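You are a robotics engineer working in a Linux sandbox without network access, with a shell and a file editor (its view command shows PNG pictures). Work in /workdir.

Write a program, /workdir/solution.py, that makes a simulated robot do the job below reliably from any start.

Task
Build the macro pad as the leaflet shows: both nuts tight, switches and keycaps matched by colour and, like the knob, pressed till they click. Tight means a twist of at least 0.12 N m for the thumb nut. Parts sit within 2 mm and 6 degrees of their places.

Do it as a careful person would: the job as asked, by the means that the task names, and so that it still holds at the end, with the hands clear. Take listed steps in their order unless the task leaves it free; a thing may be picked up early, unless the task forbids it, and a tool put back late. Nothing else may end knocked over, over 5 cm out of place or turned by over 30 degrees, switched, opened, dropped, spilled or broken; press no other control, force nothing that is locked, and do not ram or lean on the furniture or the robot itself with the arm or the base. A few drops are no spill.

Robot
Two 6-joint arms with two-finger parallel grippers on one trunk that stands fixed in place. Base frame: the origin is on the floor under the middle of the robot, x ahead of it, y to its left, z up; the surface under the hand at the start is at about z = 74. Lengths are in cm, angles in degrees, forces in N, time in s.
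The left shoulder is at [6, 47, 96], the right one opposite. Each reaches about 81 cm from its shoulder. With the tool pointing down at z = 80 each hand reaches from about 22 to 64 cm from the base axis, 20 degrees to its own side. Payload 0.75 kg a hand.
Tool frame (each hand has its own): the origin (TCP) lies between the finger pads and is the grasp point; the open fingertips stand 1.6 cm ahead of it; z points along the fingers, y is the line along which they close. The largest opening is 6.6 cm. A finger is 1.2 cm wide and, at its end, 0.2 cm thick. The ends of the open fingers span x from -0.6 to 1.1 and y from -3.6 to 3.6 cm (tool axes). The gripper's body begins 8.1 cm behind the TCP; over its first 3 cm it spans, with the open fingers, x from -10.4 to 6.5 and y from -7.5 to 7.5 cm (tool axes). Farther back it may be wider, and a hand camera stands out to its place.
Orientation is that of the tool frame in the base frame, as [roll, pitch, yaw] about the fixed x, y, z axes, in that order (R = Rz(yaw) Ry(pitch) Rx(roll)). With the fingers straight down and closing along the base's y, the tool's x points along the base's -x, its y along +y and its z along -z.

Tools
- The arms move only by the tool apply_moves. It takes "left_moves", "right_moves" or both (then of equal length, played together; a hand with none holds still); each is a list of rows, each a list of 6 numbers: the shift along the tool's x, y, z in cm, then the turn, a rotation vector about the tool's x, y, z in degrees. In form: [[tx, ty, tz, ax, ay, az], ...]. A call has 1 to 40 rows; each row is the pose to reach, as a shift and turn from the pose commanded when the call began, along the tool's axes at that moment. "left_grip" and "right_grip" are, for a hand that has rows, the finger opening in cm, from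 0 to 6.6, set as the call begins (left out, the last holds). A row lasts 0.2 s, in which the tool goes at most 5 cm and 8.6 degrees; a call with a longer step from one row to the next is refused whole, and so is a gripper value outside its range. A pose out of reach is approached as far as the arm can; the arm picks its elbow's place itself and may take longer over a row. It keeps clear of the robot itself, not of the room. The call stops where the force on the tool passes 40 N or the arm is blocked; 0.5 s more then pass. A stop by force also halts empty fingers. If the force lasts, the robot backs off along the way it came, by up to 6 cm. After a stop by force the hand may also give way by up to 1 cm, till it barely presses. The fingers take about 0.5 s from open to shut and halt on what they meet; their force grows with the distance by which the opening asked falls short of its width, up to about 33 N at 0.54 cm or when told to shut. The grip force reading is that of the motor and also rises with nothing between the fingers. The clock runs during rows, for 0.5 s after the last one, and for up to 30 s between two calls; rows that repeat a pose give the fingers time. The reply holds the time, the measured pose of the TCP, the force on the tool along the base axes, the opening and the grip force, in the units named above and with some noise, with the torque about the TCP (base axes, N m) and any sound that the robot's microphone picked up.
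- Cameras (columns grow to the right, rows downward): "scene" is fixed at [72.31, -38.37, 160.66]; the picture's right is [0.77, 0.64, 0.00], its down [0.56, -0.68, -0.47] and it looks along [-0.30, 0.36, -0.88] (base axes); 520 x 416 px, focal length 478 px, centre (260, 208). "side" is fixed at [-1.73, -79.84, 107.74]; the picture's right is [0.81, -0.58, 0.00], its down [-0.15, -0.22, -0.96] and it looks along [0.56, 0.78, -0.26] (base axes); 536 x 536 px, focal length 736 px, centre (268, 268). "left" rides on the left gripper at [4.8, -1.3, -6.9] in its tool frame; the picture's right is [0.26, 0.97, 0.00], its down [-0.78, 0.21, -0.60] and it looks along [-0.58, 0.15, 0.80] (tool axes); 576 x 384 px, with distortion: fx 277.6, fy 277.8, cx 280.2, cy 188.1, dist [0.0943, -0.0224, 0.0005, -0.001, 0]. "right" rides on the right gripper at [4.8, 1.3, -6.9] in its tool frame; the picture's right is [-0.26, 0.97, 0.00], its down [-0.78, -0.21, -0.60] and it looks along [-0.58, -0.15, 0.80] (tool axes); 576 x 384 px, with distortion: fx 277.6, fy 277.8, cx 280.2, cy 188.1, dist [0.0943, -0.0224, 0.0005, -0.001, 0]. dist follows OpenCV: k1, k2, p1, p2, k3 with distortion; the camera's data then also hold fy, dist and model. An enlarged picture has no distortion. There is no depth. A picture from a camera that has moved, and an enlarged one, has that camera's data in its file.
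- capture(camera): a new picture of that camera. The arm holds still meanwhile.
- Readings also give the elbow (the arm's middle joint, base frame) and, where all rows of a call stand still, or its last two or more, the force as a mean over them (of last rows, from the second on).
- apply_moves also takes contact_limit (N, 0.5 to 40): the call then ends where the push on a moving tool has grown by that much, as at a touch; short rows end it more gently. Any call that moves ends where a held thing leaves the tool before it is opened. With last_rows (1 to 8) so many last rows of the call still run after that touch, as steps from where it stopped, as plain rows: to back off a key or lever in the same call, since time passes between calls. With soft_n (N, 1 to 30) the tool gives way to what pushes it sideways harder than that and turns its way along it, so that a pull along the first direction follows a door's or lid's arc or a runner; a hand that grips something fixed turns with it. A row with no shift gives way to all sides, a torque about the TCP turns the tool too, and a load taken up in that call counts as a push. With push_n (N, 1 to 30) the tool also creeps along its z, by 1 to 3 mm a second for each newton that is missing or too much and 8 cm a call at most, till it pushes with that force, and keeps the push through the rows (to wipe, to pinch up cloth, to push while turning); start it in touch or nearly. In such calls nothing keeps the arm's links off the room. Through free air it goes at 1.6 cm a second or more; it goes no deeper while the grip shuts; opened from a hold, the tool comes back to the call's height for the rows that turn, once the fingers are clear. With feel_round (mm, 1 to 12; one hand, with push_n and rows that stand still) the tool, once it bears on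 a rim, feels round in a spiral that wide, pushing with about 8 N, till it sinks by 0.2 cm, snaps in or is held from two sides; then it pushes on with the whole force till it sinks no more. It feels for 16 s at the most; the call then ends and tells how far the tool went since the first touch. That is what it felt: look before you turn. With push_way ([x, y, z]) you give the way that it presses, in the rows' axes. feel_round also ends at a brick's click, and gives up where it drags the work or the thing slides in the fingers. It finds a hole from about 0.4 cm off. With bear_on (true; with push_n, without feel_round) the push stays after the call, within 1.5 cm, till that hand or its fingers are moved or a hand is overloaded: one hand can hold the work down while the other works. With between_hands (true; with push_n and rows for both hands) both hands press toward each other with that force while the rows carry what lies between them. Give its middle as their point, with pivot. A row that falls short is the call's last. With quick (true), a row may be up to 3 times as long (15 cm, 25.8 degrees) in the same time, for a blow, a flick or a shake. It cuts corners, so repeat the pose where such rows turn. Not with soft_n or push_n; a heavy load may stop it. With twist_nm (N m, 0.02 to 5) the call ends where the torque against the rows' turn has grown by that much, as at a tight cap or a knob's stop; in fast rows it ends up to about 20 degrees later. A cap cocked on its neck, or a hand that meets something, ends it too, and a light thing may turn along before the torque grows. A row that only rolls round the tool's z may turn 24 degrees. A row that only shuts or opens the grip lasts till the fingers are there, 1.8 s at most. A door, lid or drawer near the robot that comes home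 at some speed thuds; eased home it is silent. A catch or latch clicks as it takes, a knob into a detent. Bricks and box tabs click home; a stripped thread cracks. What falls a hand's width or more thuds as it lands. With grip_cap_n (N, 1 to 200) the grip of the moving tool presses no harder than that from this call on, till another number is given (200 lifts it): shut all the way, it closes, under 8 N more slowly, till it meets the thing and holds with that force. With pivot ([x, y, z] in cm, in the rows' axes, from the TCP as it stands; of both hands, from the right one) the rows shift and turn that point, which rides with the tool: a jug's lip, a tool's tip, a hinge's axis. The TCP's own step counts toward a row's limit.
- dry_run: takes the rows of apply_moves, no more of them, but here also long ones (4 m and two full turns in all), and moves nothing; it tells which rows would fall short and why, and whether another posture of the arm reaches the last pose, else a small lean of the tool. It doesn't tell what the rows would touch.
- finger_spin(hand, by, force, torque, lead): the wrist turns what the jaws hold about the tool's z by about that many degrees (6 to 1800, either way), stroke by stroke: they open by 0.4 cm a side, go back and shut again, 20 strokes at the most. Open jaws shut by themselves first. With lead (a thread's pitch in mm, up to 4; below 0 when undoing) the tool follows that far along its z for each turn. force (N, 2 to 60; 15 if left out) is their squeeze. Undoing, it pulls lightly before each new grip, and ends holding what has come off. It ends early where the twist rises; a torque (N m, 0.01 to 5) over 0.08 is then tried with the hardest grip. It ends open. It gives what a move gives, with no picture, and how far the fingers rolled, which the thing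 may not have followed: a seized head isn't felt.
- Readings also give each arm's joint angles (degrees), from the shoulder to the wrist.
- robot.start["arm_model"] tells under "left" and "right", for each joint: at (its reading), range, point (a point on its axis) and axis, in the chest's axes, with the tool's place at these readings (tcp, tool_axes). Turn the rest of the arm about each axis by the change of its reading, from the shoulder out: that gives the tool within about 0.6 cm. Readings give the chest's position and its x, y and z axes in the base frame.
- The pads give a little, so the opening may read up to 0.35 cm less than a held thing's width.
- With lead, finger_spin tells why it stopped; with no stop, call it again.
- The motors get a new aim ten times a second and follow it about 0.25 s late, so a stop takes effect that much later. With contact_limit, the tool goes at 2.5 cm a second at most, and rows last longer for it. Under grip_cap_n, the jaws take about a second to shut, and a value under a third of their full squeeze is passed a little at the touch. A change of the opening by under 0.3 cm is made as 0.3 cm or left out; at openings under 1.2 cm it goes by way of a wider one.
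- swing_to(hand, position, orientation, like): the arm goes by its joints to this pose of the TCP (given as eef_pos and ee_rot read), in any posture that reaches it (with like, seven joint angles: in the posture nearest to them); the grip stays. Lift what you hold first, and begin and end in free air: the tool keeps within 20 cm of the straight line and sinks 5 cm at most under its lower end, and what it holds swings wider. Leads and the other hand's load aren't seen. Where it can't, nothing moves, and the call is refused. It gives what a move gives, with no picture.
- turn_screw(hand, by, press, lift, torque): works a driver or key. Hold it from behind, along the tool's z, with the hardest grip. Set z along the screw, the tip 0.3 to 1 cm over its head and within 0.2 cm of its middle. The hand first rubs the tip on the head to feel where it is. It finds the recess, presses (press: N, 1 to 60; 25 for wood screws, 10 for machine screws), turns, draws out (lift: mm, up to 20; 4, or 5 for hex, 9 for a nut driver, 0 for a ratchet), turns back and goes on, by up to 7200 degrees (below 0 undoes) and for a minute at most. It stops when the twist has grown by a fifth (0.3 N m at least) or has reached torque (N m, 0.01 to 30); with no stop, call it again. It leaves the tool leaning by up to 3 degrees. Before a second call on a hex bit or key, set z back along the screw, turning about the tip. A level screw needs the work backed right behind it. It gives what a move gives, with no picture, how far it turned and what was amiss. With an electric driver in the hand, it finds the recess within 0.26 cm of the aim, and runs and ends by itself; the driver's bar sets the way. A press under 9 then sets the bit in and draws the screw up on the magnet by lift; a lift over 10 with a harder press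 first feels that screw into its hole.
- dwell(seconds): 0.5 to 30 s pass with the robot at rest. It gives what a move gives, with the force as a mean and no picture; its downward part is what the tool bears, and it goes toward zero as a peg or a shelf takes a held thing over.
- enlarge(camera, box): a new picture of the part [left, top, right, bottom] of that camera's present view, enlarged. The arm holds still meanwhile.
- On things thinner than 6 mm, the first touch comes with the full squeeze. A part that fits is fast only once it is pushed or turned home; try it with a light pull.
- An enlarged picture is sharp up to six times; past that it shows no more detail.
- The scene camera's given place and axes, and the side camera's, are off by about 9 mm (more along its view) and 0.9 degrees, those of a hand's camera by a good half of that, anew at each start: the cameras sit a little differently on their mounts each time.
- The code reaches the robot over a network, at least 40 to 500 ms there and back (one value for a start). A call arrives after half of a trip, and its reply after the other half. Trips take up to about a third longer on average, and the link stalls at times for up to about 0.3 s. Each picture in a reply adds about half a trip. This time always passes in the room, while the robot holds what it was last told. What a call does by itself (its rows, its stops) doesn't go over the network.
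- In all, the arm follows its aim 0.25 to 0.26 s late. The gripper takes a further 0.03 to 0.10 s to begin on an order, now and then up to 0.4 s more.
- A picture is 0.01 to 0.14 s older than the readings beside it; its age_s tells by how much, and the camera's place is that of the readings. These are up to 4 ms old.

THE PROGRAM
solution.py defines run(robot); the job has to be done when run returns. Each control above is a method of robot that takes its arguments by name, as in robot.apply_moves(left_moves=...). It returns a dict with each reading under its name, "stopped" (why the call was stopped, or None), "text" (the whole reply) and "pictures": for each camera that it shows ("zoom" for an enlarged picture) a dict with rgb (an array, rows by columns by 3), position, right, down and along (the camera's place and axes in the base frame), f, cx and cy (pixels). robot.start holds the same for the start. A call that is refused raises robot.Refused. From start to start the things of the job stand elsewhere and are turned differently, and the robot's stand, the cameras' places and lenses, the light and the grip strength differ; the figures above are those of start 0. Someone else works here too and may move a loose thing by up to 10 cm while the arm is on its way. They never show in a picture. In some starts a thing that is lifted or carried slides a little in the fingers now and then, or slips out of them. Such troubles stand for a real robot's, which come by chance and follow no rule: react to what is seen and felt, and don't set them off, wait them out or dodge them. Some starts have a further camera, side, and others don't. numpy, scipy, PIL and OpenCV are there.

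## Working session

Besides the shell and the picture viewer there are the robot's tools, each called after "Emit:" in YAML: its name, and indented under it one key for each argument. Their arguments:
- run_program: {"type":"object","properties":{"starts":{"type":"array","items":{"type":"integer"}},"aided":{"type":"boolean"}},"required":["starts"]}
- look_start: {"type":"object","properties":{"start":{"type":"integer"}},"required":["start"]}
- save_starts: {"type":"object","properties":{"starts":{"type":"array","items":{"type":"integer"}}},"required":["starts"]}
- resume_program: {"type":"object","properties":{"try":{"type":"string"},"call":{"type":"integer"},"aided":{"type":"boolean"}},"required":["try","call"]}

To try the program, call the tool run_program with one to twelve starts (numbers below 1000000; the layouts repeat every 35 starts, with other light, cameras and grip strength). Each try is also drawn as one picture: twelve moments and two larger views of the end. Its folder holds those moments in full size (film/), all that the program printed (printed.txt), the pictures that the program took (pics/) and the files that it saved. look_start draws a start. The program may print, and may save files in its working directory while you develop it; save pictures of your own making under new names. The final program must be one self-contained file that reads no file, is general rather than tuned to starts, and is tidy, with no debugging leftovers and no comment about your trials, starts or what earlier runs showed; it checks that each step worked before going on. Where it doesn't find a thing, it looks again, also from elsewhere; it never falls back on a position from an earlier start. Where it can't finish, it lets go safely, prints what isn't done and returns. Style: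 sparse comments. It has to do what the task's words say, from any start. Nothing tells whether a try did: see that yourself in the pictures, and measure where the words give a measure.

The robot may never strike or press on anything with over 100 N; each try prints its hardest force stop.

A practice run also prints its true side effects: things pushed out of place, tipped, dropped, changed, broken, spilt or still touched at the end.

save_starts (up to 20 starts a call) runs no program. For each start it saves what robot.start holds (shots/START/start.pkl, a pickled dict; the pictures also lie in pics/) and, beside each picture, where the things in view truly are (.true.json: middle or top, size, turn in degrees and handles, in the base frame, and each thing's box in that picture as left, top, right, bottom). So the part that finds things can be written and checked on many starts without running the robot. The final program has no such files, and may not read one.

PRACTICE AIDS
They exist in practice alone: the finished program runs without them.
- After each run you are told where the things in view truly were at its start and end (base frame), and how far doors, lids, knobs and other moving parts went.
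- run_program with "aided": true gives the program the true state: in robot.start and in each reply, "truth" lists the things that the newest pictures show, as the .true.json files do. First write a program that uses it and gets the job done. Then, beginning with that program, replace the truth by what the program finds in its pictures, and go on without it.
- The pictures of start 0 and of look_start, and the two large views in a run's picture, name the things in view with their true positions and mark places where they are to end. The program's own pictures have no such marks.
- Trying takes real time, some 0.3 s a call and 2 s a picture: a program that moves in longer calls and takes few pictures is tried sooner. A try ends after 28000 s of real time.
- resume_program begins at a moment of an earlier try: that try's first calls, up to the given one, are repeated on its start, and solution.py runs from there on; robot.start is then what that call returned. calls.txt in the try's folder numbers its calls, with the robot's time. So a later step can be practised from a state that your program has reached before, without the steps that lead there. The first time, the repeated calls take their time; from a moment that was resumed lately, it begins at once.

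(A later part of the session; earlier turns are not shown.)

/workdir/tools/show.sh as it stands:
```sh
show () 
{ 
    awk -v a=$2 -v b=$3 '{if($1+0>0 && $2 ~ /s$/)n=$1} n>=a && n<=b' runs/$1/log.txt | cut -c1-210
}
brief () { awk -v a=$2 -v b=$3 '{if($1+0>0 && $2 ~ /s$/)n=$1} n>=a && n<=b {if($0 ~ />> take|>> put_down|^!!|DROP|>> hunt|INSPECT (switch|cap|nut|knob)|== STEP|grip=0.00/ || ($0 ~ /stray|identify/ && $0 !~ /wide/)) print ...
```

Emit:
run_program:
  starts: [241,242,243,244,245,246,247,248,249,250,251,252]

```text
start 241: the program ran to its end; ended at 2117 s after 1247 calls; force stops 0; side effects: none; picture: runs/060_start241/film.png
truly, at the start (base frame, cm): macro pad case middle [51.3, 15.2, 75.6], turned -85.0 degrees; circuit board middle [36.8, 10.0, 75.3], turned 111.0 degrees; switch plate middle [51.5, 35.3, 75.5], turned -79.0 degrees; thumb nut middle [34.8, 23.1, 74.5], turned 18.0 degrees; thumb nut middle [30.3, 9.5, 74.5], turned 12.0 degrees; pad switch middle [39.9, -2.6, 74.8], turned 10.0 degrees; pad switch middle [31.4, -4.1, 74.8], turned 62.0 degrees; pad switch middle [38.8, -8.5, 74.8], turned -148.0 degrees; pad switch middle [35.8, -13.8, 74.8], turned 178.0 degrees; pad switch middle [37.4, 1.3, 74.8], turned 70.0 degrees; pad switch middle [33.6, 0.7, 74.8], turned -8.0 degrees; pad switch middle [43.3, -5.7, 74.8], turned -115.0 degrees; pad keycap middle [50.0, -1.0, 74.6], turned -81.0 degrees; pad keycap middle [49.5, -4.5, 74.6], turned -83.0 degrees; pad keycap middle [47.0, -14.8, 74.6], turned -80.0 degrees; pad keycap middle [35.7, -18.3, 74.6], turned 4.0 degrees
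truly, at the end (base frame, cm): macro pad case middle [45.2, 16.9, 75.6], turned -52.0 degrees; circuit board middle [45.5, 17.1, 76.5], turned -52.0 degrees; switch plate middle [45.2, 16.8, 76.0], turned -52.0 degrees; thumb nut middle [49.1, 11.9, 76.8], turned -1.0 degrees; thumb nut middle [41.2, 21.9, 76.8], turned 49.0 degrees; pad switch middle [41.6, 18.9, 76.6], turned 38.0 degrees; pad switch middle [44.1, 20.9, 76.6], turned 39.0 degrees; pad switch middle [46.4, 12.8, 76.6], turned -142.0 degrees; pad switch middle [43.2, 16.9, 76.6], turned 128.0 degrees; pad switch middle [47.3, 16.8, 76.6], turned 38.0 degrees; pad switch middle [44.8, 14.8, 76.6], turned 38.0 degrees; pad switch middle [45.7, 18.9, 76.6], turned -142.0 degrees; pad keycap middle [44.8, 14.8, 77.5], turned -52.0 degrees; pad keycap middle [47.3, 16.8, 77.5], turned -142.0 degrees; pad keycap middle [43.2, 16.9, 77.5], turned -52.0 degrees; pad keycap middle [44.1, 20.9, 77.5], turned 38.0 degrees
the board: stopped in row 5 (left hand): the held thing left the tool; the commanded pose is now the  [119]
end cpu 54 real 2032 [1247]

start 242: the program ran to its end; ended at 2646 s after 1416 calls; force stops 0; side effects: none; picture: runs/060_start242/film.png
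truly, at the start (base frame, cm): macro pad case middle [44.9, 5.5, 75.6], turned 98.0 degrees; circuit board middle [33.8, 4.1, 75.3], turned -90.0 degrees; switch plate middle [51.2, 23.6, 75.5], turned -98.0 degrees; thumb nut middle [33.5, 13.2, 74.5], turned 139.0 degrees; thumb nut middle [43.1, -6.0, 74.5], turned 134.0 degrees; pad switch middle [46.4, -15.9, 74.8], turned -68.0 degrees; pad switch middle [28.3, -1.1, 74.8], turned -4.0 degrees; pad switch middle [38.3, -22.9, 74.8], turned -74.0 degrees; pad switch middle [44.6, -32.9, 74.8], turned 90.0 degrees; pad switch middle [33.9, -6.0, 74.8], turned -87.0 degrees; pad switch middle [50.1, -6.9, 74.8], turned 126.0 degrees; pad switch middle [40.6, -15.3, 74.8], turned -68.0 degrees; pad keycap middle [54.9, -0.6, 74.6], turned -94.0 degrees; pad keycap middle [50.3, -15.9, 74.6], turned -150.0 degrees; pad keycap middle [46.9, -19.9, 74.6], turned -114.0 degrees; pad keycap middle [38.4, -18.9, 74.6], turned 176.0 degrees
truly, at the end (base frame, cm): macro pad case middle [41.0, 8.8, 75.6], turned 60.0 degrees; circuit board middle [40.7, 8.9, 76.5], turned 60.0 degrees; switch plate middle [41.0, 8.8, 76.0], turned 60.0 degrees; thumb nut middle [37.8, 3.2, 76.8], turned 136.0 degrees; thumb nut middle [44.1, 14.3, 76.8], turned 122.0 degrees; pad switch middle [40.4, 4.6, 76.6], turned -120.0 degrees; pad switch middle [37.6, 6.2, 76.6], turned -30.0 degrees; pad switch middle [44.3, 11.4, 76.6], turned -120.0 degrees; pad switch middle [41.7, 6.9, 76.6], turned 60.0 degrees; pad switch middle [40.3, 10.7, 76.6], turned 150.0 degrees; pad switch middle [43.0, 9.1, 76.6], turned 60.0 degrees; pad switch middle [38.9, 8.5, 76.6], turned -120.0 degrees; pad keycap middle [43.0, 9.1, 77.5], turned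 -120.0 degrees; pad keycap middle [40.3, 10.7, 77.5], turned 149.0 degrees; pad keycap middle [41.7, 6.9, 77.5], turned 150.0 degrees; pad keycap middle [37.6, 6.2, 77.5], turned 150.0 degrees
nut 2: the nut is not on its stud [492]
end cpu 59 real 2417 [1416]

start 243: the program ran to its end; ended at 2482 s after 1468 calls; force stops 0; side effects: none; picture: runs/060_start243/film.png
truly, at the start (base frame, cm): macro pad case middle [56.3, 11.0, 75.6], turned 77.0 degrees; circuit board middle [40.3, 41.2, 76.2], turned 149.0 degrees; switch plate middle [46.1, 30.8, 75.5], turned -123.0 degrees; thumb nut middle [46.7, 3.2, 74.5], turned -163.0 degrees; thumb nut middle [46.9, 14.6, 74.5], turned -123.0 degrees; pad switch middle [39.7, 1.4, 74.8], turned -119.0 degrees; pad switch middle [32.2, 3.7, 74.8], turned 166.0 degrees; pad switch middle [42.5, -10.9, 74.8], turned 12.0 degrees; pad switch middle [31.0, -15.5, 74.8], turned -61.0 degrees; pad switch middle [36.6, 10.1, 74.8], turned -86.0 degrees; pad switch middle [41.0, -3.3, 74.8], turned -105.0 degrees; pad switch middle [45.4, -3.4, 74.8], turned -104.0 degrees; pad keycap middle [43.9, 10.3, 74.6], turned -74.0 degrees; pad keycap middle [50.5, -11.1, 74.6], turned -40.0 degrees; pad keycap middle [57.2, -10.9, 74.6], turned -25.0 degrees; pad keycap middle [46.7, -28.8, 74.6], turned -158.0 degrees
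truly, at the end (base frame, cm): macro pad case middle [43.7, 14.6, 75.6], turned 2.0 degrees; circuit board middle [43.7, 14.8, 76.5], turned 2.0 degrees; switch plate middle [43.7, 14.5, 76.0], turned 2.0 degrees; thumb nut middle [37.3, 14.4, 76.8], turned 148.0 degrees; thumb nut middle [50.1, 14.8, 76.8], turned -99.0 degrees; pad switch middle [39.8, 12.8, 76.6], turned -88.0 degrees; pad switch middle [39.7, 16.0, 76.6], turned -88.0 degrees; pad switch middle [47.6, 13.1, 76.6], turned 92.0 degrees; pad switch middle [42.4, 12.9, 76.6], turned 2.0 degrees; pad switch middle [44.9, 16.2, 76.6], turned 2.0 degrees; pad switch middle [45.0, 13.0, 76.6], turned -88.0 degrees; pad switch middle [42.3, 16.1, 76.6], turned -88.0 degrees; pad keycap middle [45.0, 13.0, 77.5], turned 2.0 degrees; pad keycap middle [44.9, 16.2, 77.5], turned 2.0 degrees; pad keycap middle [42.4, 12.9, 77.5], turned 3.0 degrees; pad keycap middle [39.7, 16.0, 77.5], turned -88.0 degrees
the board: the case does not come within reach [258]
end cpu 80 real 2256 [1468]

start 244: the program ran to its end; ended at 2235 s after 1348 calls; force stops 0; side effects: none; picture: runs/060_start244/film.png
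truly, at the start (base frame, cm): macro pad case middle [55.8, 10.4, 75.6], turned 101.0 degrees; circuit board middle [37.6, 21.0, 75.3], turned 11.0 degrees; switch plate middle [58.2, 31.1, 75.5], turned -82.0 degrees; thumb nut middle [47.9, 9.3, 74.5], turned 150.0 degrees; thumb nut middle [44.4, -4.6, 74.5], turned -11.0 degrees; pad switch middle [42.7, 9.5, 74.8], turned 1.0 degrees; pad switch middle [37.6, 2.3, 74.8], turned -96.0 degrees; pad switch middle [36.4, -13.5, 74.8], turned 175.0 degrees; pad switch middle [27.5, -14.1, 74.8], turned -96.0 degrees; pad switch middle [44.0, 2.5, 74.8], turned -87.0 degrees; pad switch middle [43.5, -11.4, 74.8], turned -120.0 degrees; pad switch middle [37.4, -8.3, 74.8], turned -85.0 degrees; pad keycap middle [50.1, -5.0, 74.6], turned 142.0 degrees; pad keycap middle [52.3, -10.6, 74.6], turned -52.0 degrees; pad keycap middle [45.7, -18.2, 74.6], turned -81.0 degrees; pad keycap middle [59.7, -27.0, 74.6], turned -86.0 degrees
truly, at the end (base frame, cm): macro pad case middle [47.5, 14.5, 75.6], turned 49.0 degrees; circuit board middle [47.3, 14.6, 76.5], turned 49.0 degrees; switch plate middle [47.5, 14.5, 76.0], turned 49.0 degrees; thumb nut middle [51.7, 19.3, 76.8], turned -31.0 degrees; thumb nut middle [43.3, 9.6, 76.8], turned 15.0 degrees; pad switch middle [46.1, 10.5, 76.6], turned -41.0 degrees; pad switch middle [43.7, 12.6, 76.6], turned -131.0 degrees; pad switch middle [51.2, 16.4, 76.6], turned -131.0 degrees; pad switch middle [47.8, 12.5, 76.6], turned -40.0 degrees; pad switch middle [47.1, 16.5, 76.6], turned 49.0 degrees; pad switch middle [49.5, 14.4, 76.6], turned -41.0 degrees; pad switch middle [45.4, 14.5, 76.6], turned 49.0 degrees; pad keycap middle [49.5, 14.4, 77.5], turned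 -130.0 degrees; pad keycap middle [47.1, 16.5, 77.5], turned 49.0 degrees; pad keycap middle [47.8, 12.5, 77.5], turned 50.0 degrees; pad keycap middle [43.7, 12.6, 77.5], turned -131.0 degrees
the green cap: something lies where the green cap was to go [1219]
end cpu 59 real 2113 [1348]

start 245: the program ran to its end; ended at 2365 s after 1341 calls; force stops 0; side effects: none; picture: runs/060_start245/film.png
truly, at the start (base frame, cm): macro pad case middle [53.7, -0.1, 75.6], turned -90.0 degrees; circuit board middle [40.5, 14.5, 76.4], turned -151.0 degrees; switch plate middle [49.5, 21.2, 75.5], turned -79.0 degrees; thumb nut middle [38.1, -16.1, 74.5], turned 19.0 degrees; thumb nut middle [44.8, 3.1, 74.5], turned -123.0 degrees; pad switch middle [36.9, -4.0, 74.8], turned 94.0 degrees; pad switch middle [33.4, -11.2, 74.8], turned -12.0 degrees; pad switch middle [37.4, -19.8, 74.8], turned 108.0 degrees; pad switch middle [28.1, -28.8, 74.8], turned 131.0 degrees; pad switch middle [46.0, -18.9, 74.8], turned -119.0 degrees; pad switch middle [38.4, -11.8, 74.8], turned -106.0 degrees; pad switch middle [42.9, -22.5, 74.8], turned -66.0 degrees; pad keycap middle [43.6, -8.2, 74.6], turned -169.0 degrees; pad keycap middle [53.5, -17.5, 74.6], turned -151.0 degrees; pad keycap middle [49.8, -24.3, 74.6], turned -92.0 degrees; pad keycap middle [51.7, -28.2, 74.6], turned -98.0 degrees
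truly, at the end (base frame, cm): macro pad case middle [31.9, 4.0, 75.6], turned -21.0 degrees; circuit board middle [32.0, 4.3, 76.5], turned -21.0 degrees; switch plate middle [32.0, 4.0, 76.0], turned -21.0 degrees; thumb nut middle [37.9, 1.7, 76.8], turned 57.0 degrees; thumb nut middle [26.0, 6.3, 76.8], turned -147.0 degrees; pad switch middle [27.8, 3.9, 76.6], turned 69.0 degrees; pad switch middle [28.9, 6.9, 76.6], turned -21.0 degrees; pad switch middle [35.0, 1.1, 76.6], turned 159.0 degrees; pad switch middle [30.2, 2.9, 76.6], turned 159.0 degrees; pad switch middle [33.8, 5.0, 76.6], turned -111.0 degrees; pad switch middle [32.6, 2.0, 76.6], turned -111.0 degrees; pad switch middle [31.3, 5.9, 76.6], turned -21.0 degrees; pad keycap middle [32.6, 2.0, 77.5], turned -21.0 degrees; pad keycap middle [33.8, 5.0, 77.5], turned -111.0 degrees; pad keycap middle [30.2, 2.9, 77.5], turned 69.0 degrees; pad keycap middle [28.9, 6.9, 77.5], turned 69.0 degrees
the orange cap: the arm does not get there [952]
end cpu 61 real 2181 [1341]

start 246: the program ran to its end; ended at 2249 s after 1184 calls; force stops 0; side effects: none; picture: runs/060_start246/film.png
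truly, at the start (base frame, cm): macro pad case middle [46.1, 14.9, 75.6], turned -92.0 degrees; circuit board middle [38.8, 38.8, 76.3], turned 58.0 degrees; switch plate middle [47.7, 45.8, 75.5], turned -53.0 degrees; thumb nut middle [51.2, 29.0, 74.5], turned -119.0 degrees; thumb nut middle [31.7, 26.9, 74.5], turned -142.0 degrees; pad switch middle [32.2, 21.7, 74.8], turned -150.0 degrees; pad switch middle [36.3, 8.2, 74.8], turned -160.0 degrees; pad switch middle [23.3, 2.1, 74.8], turned 102.0 degrees; pad switch middle [29.5, 2.0, 74.8], turned -113.0 degrees; pad switch middle [36.2, 3.6, 74.8], turned -64.0 degrees; pad switch middle [43.4, 0.3, 74.8], turned -108.0 degrees; pad switch middle [43.0, -9.4, 74.8], turned -73.0 degrees; pad keycap middle [48.6, 4.1, 74.6], turned -168.0 degrees; pad keycap middle [41.6, -3.3, 74.6], turned -102.0 degrees; pad keycap middle [50.6, -6.3, 74.6], turned 174.0 degrees; pad keycap middle [45.5, -18.2, 74.6], turned -83.0 degrees
truly, at the end (base frame, cm): macro pad case middle [45.9, 14.9, 75.6], turned -93.0 degrees; circuit board middle [46.1, 14.9, 76.5], turned -93.0 degrees; switch plate middle [45.8, 14.9, 76.0], turned -93.0 degrees; thumb nut middle [45.5, 8.5, 76.8], turned -144.0 degrees; thumb nut middle [46.2, 21.3, 76.8], turned -156.0 degrees; pad switch middle [44.5, 18.8, 76.6], turned 176.0 degrees; pad switch middle [47.6, 18.7, 76.6], turned 177.0 degrees; pad switch middle [44.0, 11.1, 76.6], turned 177.0 degrees; pad switch middle [44.3, 16.2, 76.6], turned 177.0 degrees; pad switch middle [47.4, 13.5, 76.6], turned -93.0 degrees; pad switch middle [44.2, 13.6, 76.6], turned 177.0 degrees; pad switch middle [47.5, 16.1, 76.6], turned -93.0 degrees; pad keycap middle [44.2, 13.6,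 77.5], turned 177.0 degrees; pad keycap middle [47.4, 13.5, 77.5], turned 177.0 degrees; pad keycap middle [44.3, 16.2, 77.5], turned 86.0 degrees; pad keycap middle [47.6, 18.7, 77.5], turned -93.0 degrees
end cpu 50 real 2220 [1184]

start 247: the program ran to its end; ended at 2487 s after 1428 calls; force stops 0; side effects: none; picture: runs/060_start247/film.png
truly, at the start (base frame, cm): macro pad case middle [51.9, 11.2, 75.6], turned -91.0 degrees; circuit board middle [30.7, 8.7, 75.3], turned 61.0 degrees; switch plate middle [54.0, 28.3, 75.5], turned -92.0 degrees; thumb nut middle [41.6, 16.7, 74.5], turned 96.0 degrees; thumb nut middle [42.9, 9.4, 74.5], turned -58.0 degrees; pad switch middle [40.1, 2.6, 74.8], turned -173.0 degrees; pad switch middle [36.2, -4.4, 74.8], turned 39.0 degrees; pad switch middle [30.8, -1.3, 74.8], turned -119.0 degrees; pad switch middle [28.6, -10.7, 74.8], turned -52.0 degrees; pad switch middle [44.2, 5.3, 74.8], turned 153.0 degrees; pad switch middle [44.1, 1.0, 74.8], turned -111.0 degrees; pad switch middle [41.9, -8.3, 74.8], turned -87.0 degrees; pad keycap middle [43.6, -3.0, 74.6], turned -89.0 degrees; pad keycap middle [45.8, -10.6, 74.6], turned -177.0 degrees; pad keycap middle [42.9, -14.2, 74.6], turned -78.0 degrees; pad keycap middle [38.2, -8.9, 74.6], turned -98.0 degrees
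truly, at the end (base frame, cm): macro pad case middle [42.4, 14.8, 75.6], turned -45.0 degrees; circuit board middle [42.5, 15.0, 76.5], turned -45.0 degrees; switch plate middle [42.4, 14.7, 76.0], turned -45.0 degrees; thumb nut middle [46.9, 10.3, 76.8], turned 90.0 degrees; thumb nut middle [37.8, 19.3, 76.8], turned -92.0 degrees; pad switch middle [38.5, 16.3, 76.6], turned -135.0 degrees; pad switch middle [40.7, 18.6, 76.6], turned 45.0 degrees; pad switch middle [44.0, 10.8, 76.6], turned -135.0 degrees; pad switch middle [40.3, 14.5, 76.6], turned -45.0 degrees; pad switch middle [44.4, 15.0, 76.6], turned -135.0 degrees; pad switch middle [42.2, 12.7, 76.6], turned -134.0 degrees; pad switch middle [42.6, 16.8, 76.6], turned -45.0 degrees; pad keycap middle [42.2, 12.7, 77.5], turned -135.0 degrees; pad keycap middle [44.4, 15.0, 77.5], turned -135.0 degrees; pad keycap middle [40.3, 14.5, 77.5], turned -44.0 degrees; pad keycap middle [40.7, 18.6, 77.5], turned -135.0 degrees
end cpu 60 real 2335 [1428]

start 248: the program ran to its end; ended at 2422 s after 1231 calls; force stops 0; side effects: none; picture: runs/060_start248/film.png
truly, at the start (base frame, cm): macro pad case middle [53.6, 16.0, 75.6], turned -85.0 degrees; circuit board middle [41.7, 43.9, 76.2], turned -85.0 degrees; switch plate middle [50.5, 38.7, 75.5], turned -78.0 degrees; thumb nut middle [39.5, 7.7, 74.5], turned 111.0 degrees; thumb nut middle [47.1, 5.1, 74.5], turned -47.0 degrees; pad switch middle [42.1, -6.2, 74.8], turned 56.0 degrees; pad switch middle [38.8, 1.1, 74.8], turned -158.0 degrees; pad switch middle [33.7, -0.8, 74.8], turned -27.0 degrees; pad switch middle [37.3, -20.4, 74.8], turned -96.0 degrees; pad switch middle [38.1, 12.7, 74.8],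 turned -51.0 degrees; pad switch middle [51.1, -9.7, 74.8], turned -108.0 degrees; pad switch middle [46.8, -8.6, 74.8], turned -51.0 degrees; pad keycap middle [43.7, 12.0, 74.6], turned -73.0 degrees; pad keycap middle [48.0, -3.6, 74.6], turned -90.0 degrees; pad keycap middle [54.1, -1.4, 74.6], turned -5.0 degrees; pad keycap middle [45.3, -13.4, 74.6], turned -162.0 degrees
truly, at the end (base frame, cm): macro pad case middle [44.8, 18.1, 75.6], turned -41.0 degrees; circuit board middle [45.0, 18.3, 76.5], turned -42.0 degrees; switch plate middle [44.8, 18.1, 76.0], turned -42.0 degrees; thumb nut middle [49.7, 13.9, 76.8], turned 123.0 degrees; thumb nut middle [40.0, 22.3, 76.8], turned -46.0 degrees; pad switch middle [40.8, 19.5, 76.6], turned 48.0 degrees; pad switch middle [42.9, 21.9, 76.6], turned -132.0 degrees; pad switch middle [46.6, 14.3, 76.6], turned -42.0 degrees; pad switch middle [42.8, 17.8, 76.6], turned -132.0 degrees; pad switch middle [46.8, 18.4, 76.6], turned -42.0 degrees; pad switch middle [44.7, 16.0, 76.6], turned -132.0 degrees; pad switch middle [44.9, 20.2, 76.6], turned -41.0 degrees; pad keycap middle [44.7, 16.0, 77.5], turned 48.0 degrees; pad keycap middle [46.8, 18.4, 77.5], turned -132.0 degrees; pad keycap middle [42.8, 17.8, 77.5], turned -42.0 degrees; pad keycap middle [42.9, 21.9, 77.5], turned -132.0 degrees
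end cpu 54 real 2309 [1231]

start 249: the program ran to its end; ended at 2140 s after 1209 calls; force stops 0; side effects: none; picture: runs/060_start249/film.png
truly, at the start (base frame, cm): macro pad case middle [51.9, 19.6, 75.6], turned -110.0 degrees; circuit board middle [33.5, 33.4, 75.3], turned 172.0 degrees; switch plate middle [51.0, 38.3, 75.5], turned -85.0 degrees; thumb nut middle [42.6, 21.2, 74.5], turned -180.0 degrees; thumb nut middle [43.1, 13.5, 74.5], turned -38.0 degrees; pad switch middle [35.8, 8.8, 74.8], turned -103.0 degrees; pad switch middle [38.6, 2.2, 74.8], turned -118.0 degrees; pad switch middle [31.4, -8.9, 74.8], turned 126.0 degrees; pad switch middle [40.0, -5.2, 74.8], turned 57.0 degrees; pad switch middle [50.7, 6.1, 74.8], turned 63.0 degrees; pad switch middle [48.3, 2.5, 74.8], turned -102.0 degrees; pad switch middle [43.4, -2.4, 74.8], turned 94.0 degrees; pad keycap middle [55.3, 4.5, 74.6], turned -103.0 degrees; pad keycap middle [53.6, 0.8, 74.6], turned -94.0 degrees; pad keycap middle [62.3, -5.5, 74.6], turned -66.0 degrees; pad keycap middle [51.4, -14.5, 74.6], turned 124.0 degrees
truly, at the end (base frame, cm): macro pad case middle [51.9, 19.6, 75.6], turned -111.0 degrees; circuit board middle [52.1, 19.5, 76.5], turned -111.0 degrees; switch plate middle [51.8, 19.6, 76.0], turned -111.0 degrees; thumb nut middle [49.6, 13.6, 76.8], turned 159.0 degrees; thumb nut middle [54.2, 25.6, 76.8], turned -88.0 degrees; pad switch middle [51.7, 23.8, 76.6], turned 159.0 degrees; pad switch middle [54.7, 22.6, 76.6], turned 159.0 degrees; pad switch middle [48.9, 16.5, 76.6], turned 69.0 degrees; pad switch middle [50.8, 21.4, 76.6], turned -21.0 degrees; pad switch middle [52.9, 17.8, 76.6], turned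 -21.0 degrees; pad switch middle [49.9, 18.9, 76.6], turned 159.0 degrees; pad switch middle [53.8, 20.2, 76.6], turned 69.0 degrees; pad keycap middle [49.9, 18.9, 77.5], turned 159.0 degrees; pad keycap middle [52.9, 17.8, 77.5], turned 159.0 degrees; pad keycap middle [50.8, 21.4, 77.5], turned -111.0 degrees; pad keycap middle [54.7, 22.6, 77.5], turned 69.0 degrees
end cpu 52 real 2099 [1209]

start 250: the program ran to its end; ended at 2378 s after 1376 calls; force stops 0; side effects: none; picture: runs/060_start250/film.png
truly, at the start (base frame, cm): macro pad case middle [44.4, 3.0, 75.6], turned -99.0 degrees; circuit board middle [34.0, 9.4, 75.3], turned -108.0 degrees; switch plate middle [47.7, 29.0, 75.5], turned -77.0 degrees; thumb nut middle [44.3, 14.6, 74.5], turned 47.0 degrees; thumb nut middle [38.6, -8.3, 74.5], turned -85.0 degrees; pad switch middle [26.6, -2.2, 74.8], turned 75.0 degrees; pad switch middle [31.6, -9.3, 74.8], turned -97.0 degrees; pad switch middle [29.0, -14.6, 74.8], turned -56.0 degrees; pad switch middle [41.2, -16.8, 74.8], turned 26.0 degrees; pad switch middle [30.8, -3.6, 74.8], turned 57.0 degrees; pad switch middle [54.7, -8.7, 74.8], turned -115.0 degrees; pad switch middle [35.6, -17.0, 74.8], turned -95.0 degrees; pad keycap middle [36.7, -4.1, 74.6], turned -4.0 degrees; pad keycap middle [47.0, -8.7, 74.6], turned -103.0 degrees; pad keycap middle [41.5, -23.3, 74.6], turned -75.0 degrees; pad keycap middle [48.9, -22.3, 74.6], turned 11.0 degrees
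truly, at the end (base frame, cm): macro pad case middle [41.6, 9.1, 75.6], turned -111.0 degrees; circuit board middle [41.9, 9.0, 76.5], turned -111.0 degrees; switch plate middle [41.6, 9.2, 76.0], turned -111.0 degrees; thumb nut middle [39.4, 3.1, 76.8], turned 23.0 degrees; thumb nut middle [43.9, 15.1, 76.8], turned -70.0 degrees; pad switch middle [41.5, 13.4, 76.6], turned 69.0 degrees; pad switch middle [44.5, 12.3, 76.6], turned 159.0 degrees; pad switch middle [38.7, 6.1, 76.6], turned -111.0 degrees; pad switch middle [40.6, 11.0, 76.6], turned -21.0 degrees; pad switch middle [42.6, 7.4, 76.6], turned -21.0 degrees; pad switch middle [39.7, 8.6, 76.6], turned 159.0 degrees; pad switch middle [43.6, 9.8, 76.6], turned 159.0 degrees; pad keycap middle [39.7, 8.6, 77.5], turned -111.0 degrees; pad keycap middle [42.6, 7.4, 77.5], turned 159.0 degrees; pad keycap middle [40.6, 11.0, 77.5], turned -111.0 degrees; pad keycap middle [44.5, 12.3, 77.5], turned -22.0 degrees
end cpu 58 real 2252 [1376]

start 251: the program ran to its end; ended at 2195 s after 1257 calls; force stops 0; side effects: none; picture: runs/060_start251/film.png
truly, at the start (base frame, cm): macro pad case middle [54.9, 13.4, 75.6], turned -105.0 degrees; circuit board middle [40.5, 3.4, 75.3], turned 0.0 degrees; switch plate middle [48.9, 33.9, 75.5], turned -70.0 degrees; thumb nut middle [38.8, 20.1, 74.5], turned 65.0 degrees; thumb nut middle [43.8, 10.5, 74.5], turned -8.0 degrees; pad switch middle [27.9, 3.6, 74.8], turned 44.0 degrees; pad switch middle [32.1, 1.6, 74.8], turned 101.0 degrees; pad switch middle [27.5, -1.1, 74.8], turned 49.0 degrees; pad switch middle [45.6, -12.5, 74.8], turned 19.0 degrees; pad switch middle [43.0, -2.2, 74.8], turned -89.0 degrees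; pad switch middle [50.3, -4.1, 74.8], turned -76.0 degrees; pad switch middle [50.9, -9.5, 74.8], turned -88.0 degrees; pad keycap middle [53.1, 1.6, 74.6], turned -45.0 degrees; pad keycap middle [49.2, 1.8, 74.6], turned -67.0 degrees; pad keycap middle [45.8, -7.8, 74.6], turned 142.0 degrees; pad keycap middle [46.8, -21.9, 74.6], turned 85.0 degrees
truly, at the end (base frame, cm): macro pad case middle [47.6, 15.3, 75.6], turned -158.0 degrees; circuit board middle [47.7, 15.0, 76.5], turned -158.0 degrees; switch plate middle [47.6, 15.3, 76.0], turned -158.0 degrees; thumb nut middle [41.7, 12.9, 76.8], turned 53.0 degrees; thumb nut middle [53.5, 17.7, 76.8], turned -3.0 degrees; pad switch middle [50.7, 18.2, 76.6], turned 112.0 degrees; pad switch middle [51.9, 15.3, 76.6], turned -158.0 degrees; pad switch middle [43.4, 15.3, 76.6], turned 112.0 degrees; pad switch middle [48.2, 17.3, 76.6], turned 111.0 degrees; pad switch middle [47.0, 13.3, 76.6], turned -158.0 degrees; pad switch middle [45.8, 16.3, 76.6], turned 22.0 degrees; pad switch middle [49.4, 14.3, 76.6], turned -68.0 degrees; pad keycap middle [45.8, 16.3, 77.5], turned 22.0 degrees; pad keycap middle [47.0, 13.3, 77.5], turned -68.0 degrees; pad keycap middle [48.2, 17.3, 77.5], turned -158.0 degrees; pad keycap middle [51.9, 15.3, 77.5], turned -158.0 degrees
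end cpu 53 real 2098 [1257]

start 252: the program ran to its end; ended at 2282 s after 1345 calls; force stops 0; side effects: none; picture: runs/060_start252/film.png
truly, at the start (base frame, cm): macro pad case middle [52.7, 7.8, 75.6], turned -95.0 degrees; circuit board middle [40.5, 16.4, 75.3], turned 23.0 degrees; switch plate middle [53.3, 30.8, 75.5], turned -81.0 degrees; thumb nut middle [43.8, 2.7, 74.5], turned 91.0 degrees; thumb nut middle [44.4, -3.2, 74.5], turned -28.0 degrees; pad switch middle [38.0, 2.9, 74.8], turned 93.0 degrees; pad switch middle [40.7, -4.8, 74.8], turned -2.0 degrees; pad switch middle [34.3, -5.8, 74.8], turned -89.0 degrees; pad switch middle [39.8, -28.3, 74.8], turned 158.0 degrees; pad switch middle [59.3, 4.7, 74.8], turned -67.0 degrees; pad switch middle [50.0, -3.8, 74.8], turned -92.0 degrees; pad switch middle [41.9, -8.6, 74.8], turned -42.0 degrees; pad keycap middle [46.5, -9.1, 74.6], turned -78.0 degrees; pad keycap middle [53.4, -7.7, 74.6], turned -55.0 degrees; pad keycap middle [47.8, -18.0, 74.6], turned -113.0 degrees; pad keycap middle [56.0, -15.9, 74.6], turned 26.0 degrees
truly, at the end (base frame, cm): macro pad case middle [36.1, 5.8, 75.6], turned -157.0 degrees; circuit board middle [36.2, 5.6, 76.5], turned -157.0 degrees; switch plate middle [36.1, 5.8, 76.0], turned -157.0 degrees; thumb nut middle [30.2, 3.3, 76.8], turned 8.0 degrees; thumb nut middle [42.0, 8.2, 76.8], turned -13.0 degrees; pad switch middle [39.1, 8.7, 76.6], turned -157.0 degrees; pad switch middle [40.3, 5.8, 76.6], turned 23.0 degrees; pad switch middle [31.9, 5.7, 76.6], turned 23.0 degrees; pad switch middle [36.7, 7.7, 76.6], turned -67.0 degrees; pad switch middle [35.5, 3.8, 76.6], turned 22.0 degrees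; pad switch middle [34.3, 6.7, 76.6], turned -67.0 degrees; pad switch middle [37.9, 4.8, 76.6], turned 113.0 degrees; pad keycap middle [34.3, 6.7, 77.5], turned 112.0 degrees; pad keycap middle [35.5, 3.8, 77.5], turned 113.0 degrees; pad keycap middle [36.7, 7.7, 77.5], turned 23.0 degrees; pad keycap middle [40.3, 5.8, 77.5], turned -157.0 degrees
end cpu 58 real 2156 [1345]
```

```bash
cd /workdir; . tools/show.sh; show 060_start242 470 500 | grep -v "^ *\(search\)" | cut -c1-170; echo; brief 060_start243 70 290 | grep "take\|!!\|tow" | head -30; grep -n ">> tow" runs/060_start243/log.txt | cut -c1-120; echo; show 060_start244 1205 1235 | grep -v "^ *\(search\)" | cut -c1-170; echo; show 060_start245 945 956 | grep -v "^ *\(search\)" | cut -c1-230; ls runs/060_start241/film tools
```

```text
470 964s l apply 2r grip=2.80 -> [42.91, 12.76, 78.29] F[1.8, -1.4, -3.1] Tz0.05 w2.77 g0.0 
<< stroke False
471 966s l apply 5r -> [42.92, 12.8, 81.57] F[-0.2, 0.3, -3.8] Tz-0.04 w2.77 g0.1 
472 966s l enlar camera=left box=[141, 5, 405, 181] 
      fit pad 0.91 559 [-0.   -0.   -0.   -0.02 -0.    0.01] 
   INSPECT nut 0.8 [-0.01  0.03  0.07 -0.52 -0.47 -0.23] 
>> stroke   [975]
473 974s l apply 34r grip=2.80 -> [43.25, 13.18, 80.83] F[-2.2, 1.0, 2.0] Tz-0.09 w2.77 g0.1 
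474 978s l apply 17r grip=2.80 -> [43.38, 13.45, 80.36] F[-2.2, 1.4, 0.7] Tz-0.02 w2.77 g0.1 
475 980s l apply 6r -> [43.53, 13.3, 78.67] F[-0.3, 0.7, 1.4] Tz0.04 w2.77 g0.1 
476 981s l apply 2r -> [43.46, 13.35, 78.4] F[-3.7, 2.6, 0.8] Tz0.01 w2.77 g0.1 
      sink 0.07 [ 0.03  0.02 -0.07] [0.09 0.22 0.16]
477 982s l apply 2r grip=0.00 -> [43.44, 13.33, 78.39] F[-1.8, 1.6, 3.0] Tz0.11 w1.68 g27.7 
478 992s l apply twist_nm=0.12 33r -> [42.59, 11.85, 78.35] F[-0.7, 0.0, 0.0] Tz-0.08 w0.0 g21.8 stopped in row 30 (left hand): the held thing left the tool; the commande
479 994s l apply 2r grip=2.80 -> [42.6, 11.84, 78.34] F[0.8, -0.6, 0.1] Tz0.0 w2.81 g0.1 
<< stroke False
>> stroke   [1001]
480 998s l apply quick=True 17r -> [43.61, 13.58, 77.89] F[3.5, -3.9, -1.6] Tz-0.01 w2.81 g0.0 
481 999s l apply 2r -> [43.48, 13.43, 78.25] F[1.0, -1.0, -3.2] Tz0.01 w2.81 g0.1 
      sink -0.01 [ 0.04 -0.05  0.01] [0.73 0.23 0.18]
482 1000s l apply 2r grip=0.00 -> [43.46, 13.55, 78.28] F[-1.0, 0.1, -1.5] Tz0.05 w1.68 g28.3 
483 1004s l apply twist_nm=0.12 33r -> [43.08, 12.56, 78.26] F[1.0, -0.2, 0.4] Tz-0.05 w0.0 g21.4 stopped in row 8 (left hand): the held thing left the tool; the commande
484 1006s l apply 2r grip=2.80 -> [43.08, 12.52, 78.26] F[1.1, -1.4, -0.3] Tz0.05 w2.81 g0.2 
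<< stroke False
>> stroke   [1016]
485 1008s l apply quick=True 7r -> [43.64, 13.78, 77.96] F[5.5, -3.4, -1.2] Tz-0.1 w2.81 g0.1 
486 1009s l apply 2r -> [43.47, 13.65, 77.98] F[3.3, -3.4, -2.3] Tz-0.06 w2.81 g0.0 
487 1010s l apply 2r -> [43.5, 13.48, 78.3] F[0.7, 0.5, -3.2] Tz0.02 w2.81 g0.0 
      sink 0.04 [ 0.   -0.1  -0.04] [0.27 0.23 0.4 ]
488 1012s l apply 2r grip=0.00 -> [43.62, 13.51, 78.37] F[2.8, -1.8, 1.3] Tz0.06 w1.68 g28.1 
489 1016s l apply twist_nm=0.12 33r -> [43.16, 12.74, 78.24] F[0.1, 0.2, 0.7] Tz-0.06 w0.0 g22.9 stopped in row 8 (left hand): the held thing left the tool; the commanded
490 1017s l apply 2r grip=2.80 -> [43.15, 12.72, 78.24] F[-0.6, -0.4, 0.6] Tz-0.06 w2.81 g0.0 
<< stroke False
491 1019s l apply 5r -> [43.02, 12.87, 80.9] F[-0.1, 0.1, -3.1] Tz-0.07 w2.81 g0.1 
492 1019s l enlar camera=left box=[127, 37, 389, 211] 
      fit pad 0.76 544 [ 0.   -0.   -0.01 -0.09 -0.08 -0.01] 
   INSPECT nut 0.44 [ 0.03  0.03  0.78 -2.28  6.84 -0.1 ] 
!! nut 2: the nut is not on its stud
>> recover [1029]
493 1020s l apply 1r -> [43.09, 12.83, 80.98] F[0.5, 0.7, 0.3] Tz-0.04 w2.81 g0.1 
494 1022s l apply 5r -> [43.16, 12.81, 82.78] F[1.4, -0.7, -2.9] Tz-0.06 w2.81 g0.1 
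<< recover 
495 1027s l apply 23r grip=6.60 -> [39.61, 8.36, 92.26] F[0.1, -0.8, -3.2] Tz0.04 w6.6 g0.0 
496 1027s l enlar camera=left box=[124, 0, 429, 202] 
      fit pad 0.89 1138 [ 0.    0.    0.    0.03 -0.03 -0.  ] 
497 1032s l apply 15r grip=3.00 -> [44.09, 13.56, 82.48] F[-1.2, 1.1, 1.1] Tz0.06 w3.0 g0.1 
498 1032s l enlar camera=left box=[147, 14, 390, 176] 
      fit pad 0.89 523 [-0.   -0.    0.   -0.08  0.01  0.02] 
   INSPECT nut 0.79 [-0.02  0.04  0.02 -0.14 -0.75 -0.01] 
499 1032s l enlar camera=left box=[147, 14, 390, 176] 
      fit pad 0.89 523 [-0.   -0.   -0.   -0.09  0.    0.02] 
   INSPECT nut 0.79 [-0.02  0.04  0.04 -0.25 -0.73  0.05] 
>> stroke   [1039]
500 1040s l apply 34r grip=2.80 -> [44.11, 14.09, 80.82] F[1.1, -0.5, 1.7] Tz-0.03 w2.71 g0.0 

128: >> take purple cap way(left a270 l0 sl0 p1 o3.1 c0.3 [36. 6.]) [167]
146: >> take nut way(left a315 l15 sl15 p0 o3.1 c1.3 [36. 6.]) [198]
192: >> take blue cap way(left a270 l0 sl0 p1 o3.1 c0.5 [42. 20.]) [257]
198: >> take blue cap way(left a0 l0 sl0 p1 o3.1 c0.5 [42. 20.]) [266]
204: >> take blue cap way(left a270 l0 sl0 p1 o3.1 c0.5 [42. 20.]) [275]
210: >> take blue cap way(left a0 l0 sl0 p1 o3.1 c0.5 [42. 20.]) [286]
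216: >> take blue cap way(left a270 l0 sl0 p1 o3.1 c0.5 [42. 20.]) [295]
222: >> take blue cap way(left a0 l0 sl0 p1 o3.1 c0.5 [42. 20.]) [305]
228: >> take blue cap way(left a270 l0 sl0 p1 o3.1 c0.5 [42. 20.]) [314]
234: >> take blue cap way(left a0 l0 sl0 p1 o3.1 c0.5 [42. 20.]) [324]
240: >> take blue cap way(left a270 l0 sl0 p1 o3.1 c0.5 [42. 20.]) [333]
246: >> take blue cap way(left a0 l0 sl0 p1 o3.1 c0.5 [42. 20.]) [344]
252: >> take blue cap way(left a270 l0 sl0 p1 o3.1 c0.5 [42. 20.]) [353]
258: !! the board: the case does not come within reach
264: >> take blue cap way(left a0 l0 sl0 p1 o3.1 c0.5 [42. 20.]) [371]
270: >> take blue cap way(left a270 l0 sl0 p1 o3.1 c0.5 [42. 20.]) [380]
276: >> take yellow switch way(left a270 l0 sl0 p1 o2.9 c0.4 [30. 8.]) [390]
220:>> tow left   (-3+3.6739403974420594e-16j)  [182]
265:>> tow left   (1.14805029709527-2.77163859753386j)  [223]
285:>> tow left   (-2.1213203435596424+2.121320343559643j)  [239]
556:>> tow left   (-15.24401228643623+6.314276634023983j)  [438]
576:>> tow left   (-9.70073509136851+4.018176039833444j)  [453]
596:>> tow left   (-5.54327719506772+2.2961005941905395j)  [468]

1205 2012s r apply 11r -> [60.48, -3.05, 76.19] F[-6.6, -4.3, 2.4] Tz-0.03 w3.43 g0.0 
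1206 2013s r apply 2r -> [60.74, -3.02, 76.53] F[2.2, 2.1, -0.4] Tz0.01 w3.43 g0.1 
1207 2014s r apply 2r -> [60.69, -3.21, 76.11] F[-6.4, -4.7, 2.9] Tz0.05 w3.43 g0.0 
      sink -0.03 [0.14 0.05 0.03] [-0.05 -0.39  0.17]
1208 2015s r apply 3r grip=0.00 -> [60.78, -3.19, 76.18] F[-2.0, -2.7, 1.7] Tz0.08 w1.74 g24.3 
1209 2017s r apply 5r -> [60.6, -3.16, 78.41] F[7.3, 4.5, -4.4] Tz-0.04 w1.74 g23.6 
<< take True
>> put_down  [1928]
1210 2022s r apply 24r -> [37.41, 5.55, 79.04] F[-2.9, -5.1, 3.4] Tz-0.02 w1.74 g24.2 
1211 2022s r enlar camera=right box=[206, 103, 341, 193] 
      fit cap 0.84 245 [ 0.23 -0.02  0.    0.28 -0.82 -3.31] 
1212 2024s r apply 7r -> [37.52, 5.41, 76.38] F[-0.1, -1.3, 3.7] Tz-0.02 w1.47 g23.4 
1213 2025s r apply 2r -> [37.5, 5.47, 76.4] F[-1.7, -5.2, 4.7] Tz0.01 w1.47 g24.0 
1214 2026s r apply 2r -> [37.51, 5.48, 76.4] F[-2.4, -5.0, 5.1] Tz-0.01 w1.47 g24.1 
1215 2027s r apply 2r -> [37.51, 5.49, 76.4] F[-1.6, -5.1, 4.2] Tz0.04 w1.45 g23.7 
1216 2028s r apply 2r -> [37.52, 5.59, 76.4] F[-2.0, -4.2, 5.6] Tz-0.04 w1.45 g23.7 
1217 2029s r apply 2r -> [37.57, 5.65, 76.38] F[-2.0, -6.0, 5.7] Tz0.02 w1.45 g24.5 
1218 2030s r apply 2r -> [37.61, 5.67, 76.39] F[0.4, 1.6, 5.0] Tz-0.01 w1.45 g24.4 
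1219 2031s r apply 2r -> [37.6, 5.68, 76.39] F[1.0, -0.1, 6.2] Tz-0.02 w1.45 g24.7 
      sink 0.93 [-0.24 -0.3  -0.93] [0.2  0.91 0.21]
!! the green cap: something lies where the green cap was to go
>> recover [1942]
1220 2032s r apply 1r -> [37.6, 5.68, 76.4] F[-0.6, -1.2, 0.5] Tz0.0 w1.45 g23.9 
1221 2034s r apply 7r -> [37.59, 5.75, 80.32] F[2.6, 5.8, -3.8] Tz-0.03 w1.45 g24.1 
>> put_down  [1944]
1222 2038s r apply 15r -> [36.97, 11.65, 78.7] F[-2.5, -5.5, 1.9] Tz-0.01 w1.45 g23.8 
1223 2038s r enlar camera=right box=[208, 106, 340, 194] 
      fit cap 0.26 195 [ 0.01  0.07  0.05 -0.92 -6.48 -3.16] 
1224 2040s r apply 6r -> [37.27, 11.72, 76.66] F[-2.8, -6.0, 1.9] Tz-0.06 w1.45 g23.9 
1225 2041s r apply 2r -> [37.27, 11.79, 76.49] F[-2.9, -7.8, 2.3] Tz0.0 w1.45 g24.5 
1226 2042s r apply 2r -> [37.25, 11.73, 76.34] F[-2.1, -6.6, 2.0] Tz0.02 w1.45 g24.3 
1227 2043s r apply 2r -> [37.24, 11.73, 76.26] F[-2.0, -1.9, 2.1] Tz-0.06 w1.45 g24.0 
1228 2044s r apply 2r -> [37.34, 11.8, 76.23] F[-1.4, -4.7, 2.3] Tz0.03 w1.45 g24.4 
1229 2045s r apply 2r -> [37.35, 11.88, 76.23] F[-3.7, -8.3, 3.9] Tz0.01 w1.45 g23.9 
1230 2046s r apply 2r -> [37.35, 11.93, 76.23] F[-0.9, -0.2, 4.0] Tz0.02 w1.45 g23.7 
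1231 2047s r apply 2r -> [37.32, 11.77, 76.24] F[2.2, 7.8, -0.6] Tz-0.05 w1.45 g23.9 
1232 2048s r apply 2r -> [37.35, 11.82, 76.24] F[-3.9, -7.6, 5.2] Tz0.0 w1.45 g24.5 
1233 2049s r apply 2r -> [37.36, 11.86, 76.25] F[-2.7, -7.0, 5.6] Tz-0.01 w1.45 g24.1 
1234 2050s r apply 2r -> [37.38, 11.9, 76.24] F[-1.8, -2.4, 5.6] Tz-0.06 w1.45 g24.1 
1235 2051s r apply 2r -> [37.42, 11.94, 76.23] F[-0.1, 4.2, 6.3] Tz-0.06 w1.45 g24.5 
      sink 0.23 [-0.11 -0.37 -0.23] [0.57 1.03 0.28]

945 1686s r apply 12r -> [57.51, -10.84, 76.63] F[-4.1, -3.0, 0.8] Tz-0.03 w3.14 g0.0 
946 1687s r apply 2r -> [57.39, -10.94, 76.14] F[0.6, -0.6, 0.5] Tz-0.03 w3.14 g0.1 
947 1688s r apply 2r -> [57.43, -10.94, 76.03] F[-0.2, 0.4, 2.5] Tz0.05 w3.14 g0.0 
      sink 0.02 [-0.01 -0.08 -0.02] [-0.16 -0.36  0.17]
948 1690s r apply 3r grip=0.00 -> [57.5, -10.92, 76.01] F[1.4, 0.6, 1.0] Tz0.04 w1.73 g29.5 
949 1691s r apply 5r -> [57.33, -11.04, 78.41] F[2.4, 2.2, -2.3] Tz-0.03 w1.73 g29.9 
<< take True
>> put_down  [1605]
950 1697s r apply 25r -> [25.33, 0.12, 79.01] F[0.3, -1.4, 1.2] Tz-0.03 w1.73 g30.1 
951 1697s r enlar camera=right box=[198, 115, 336, 207] 
      fit cap 0.87 270 [-0.12  0.   -0.    0.37  0.56  0.15] 
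952 1699s r apply 6r -> [25.31, 0.23, 76.79] F[-0.2, -2.2, 2.2] Tz0.01 w1.73 g29.8 right hand out of reach, approached as far as the arm can: row 6 (row 6: the arm would mee
!! the orange cap: the arm does not get there
>> recover [1613]
953 1700s r apply 1r -> [25.31, 0.2, 76.78] F[1.0, 2.6, -2.0] Tz-0.02 w1.73 g29.7 
954 1702s r apply 7r -> [25.45, -0.03, 80.8] F[0.1, -0.1, -4.0] Tz-0.02 w1.73 g29.6 
>> put_down  [1616]
955 1706s r apply 17r -> [29.68, -1.05, 78.9] F[-0.9, -0.3, 1.7] Tz-0.01 w1.73 g30.3 
956 1706s r enlar camera=right box=[196, 112, 335, 205] 
      fit cap 0.87 269 [-0.01  0.    0.01  0.    0.18 -0.01] 
runs/060_start241/film:
00_0s.png
01_47s.png
02_113s.png
03_188s.png
04_296s.png
05_470s.png
06_735s.png
07_907s.png
08_1120s.png
09_1380s.png
10_1791s.png
11_2117s.png

tools:
build.py
cal1.py
cal2.py
cal3.py
cal4.py
cal5.py
cases.py
col1.py
col2.py
col3.py
col4.py
col5.py
det1.py
det2.py
dropset.py
f1.py
fr1.py
fr2.py
geo.py
geo1.py
geo2.py
geo3.py
hunts.py
margins.py
mont.py
mos.py
off.py
plan1.py
plan2.py
raw.py
rect.py
show.sh
sub.py
sv.py
t1.py
zp.py
```

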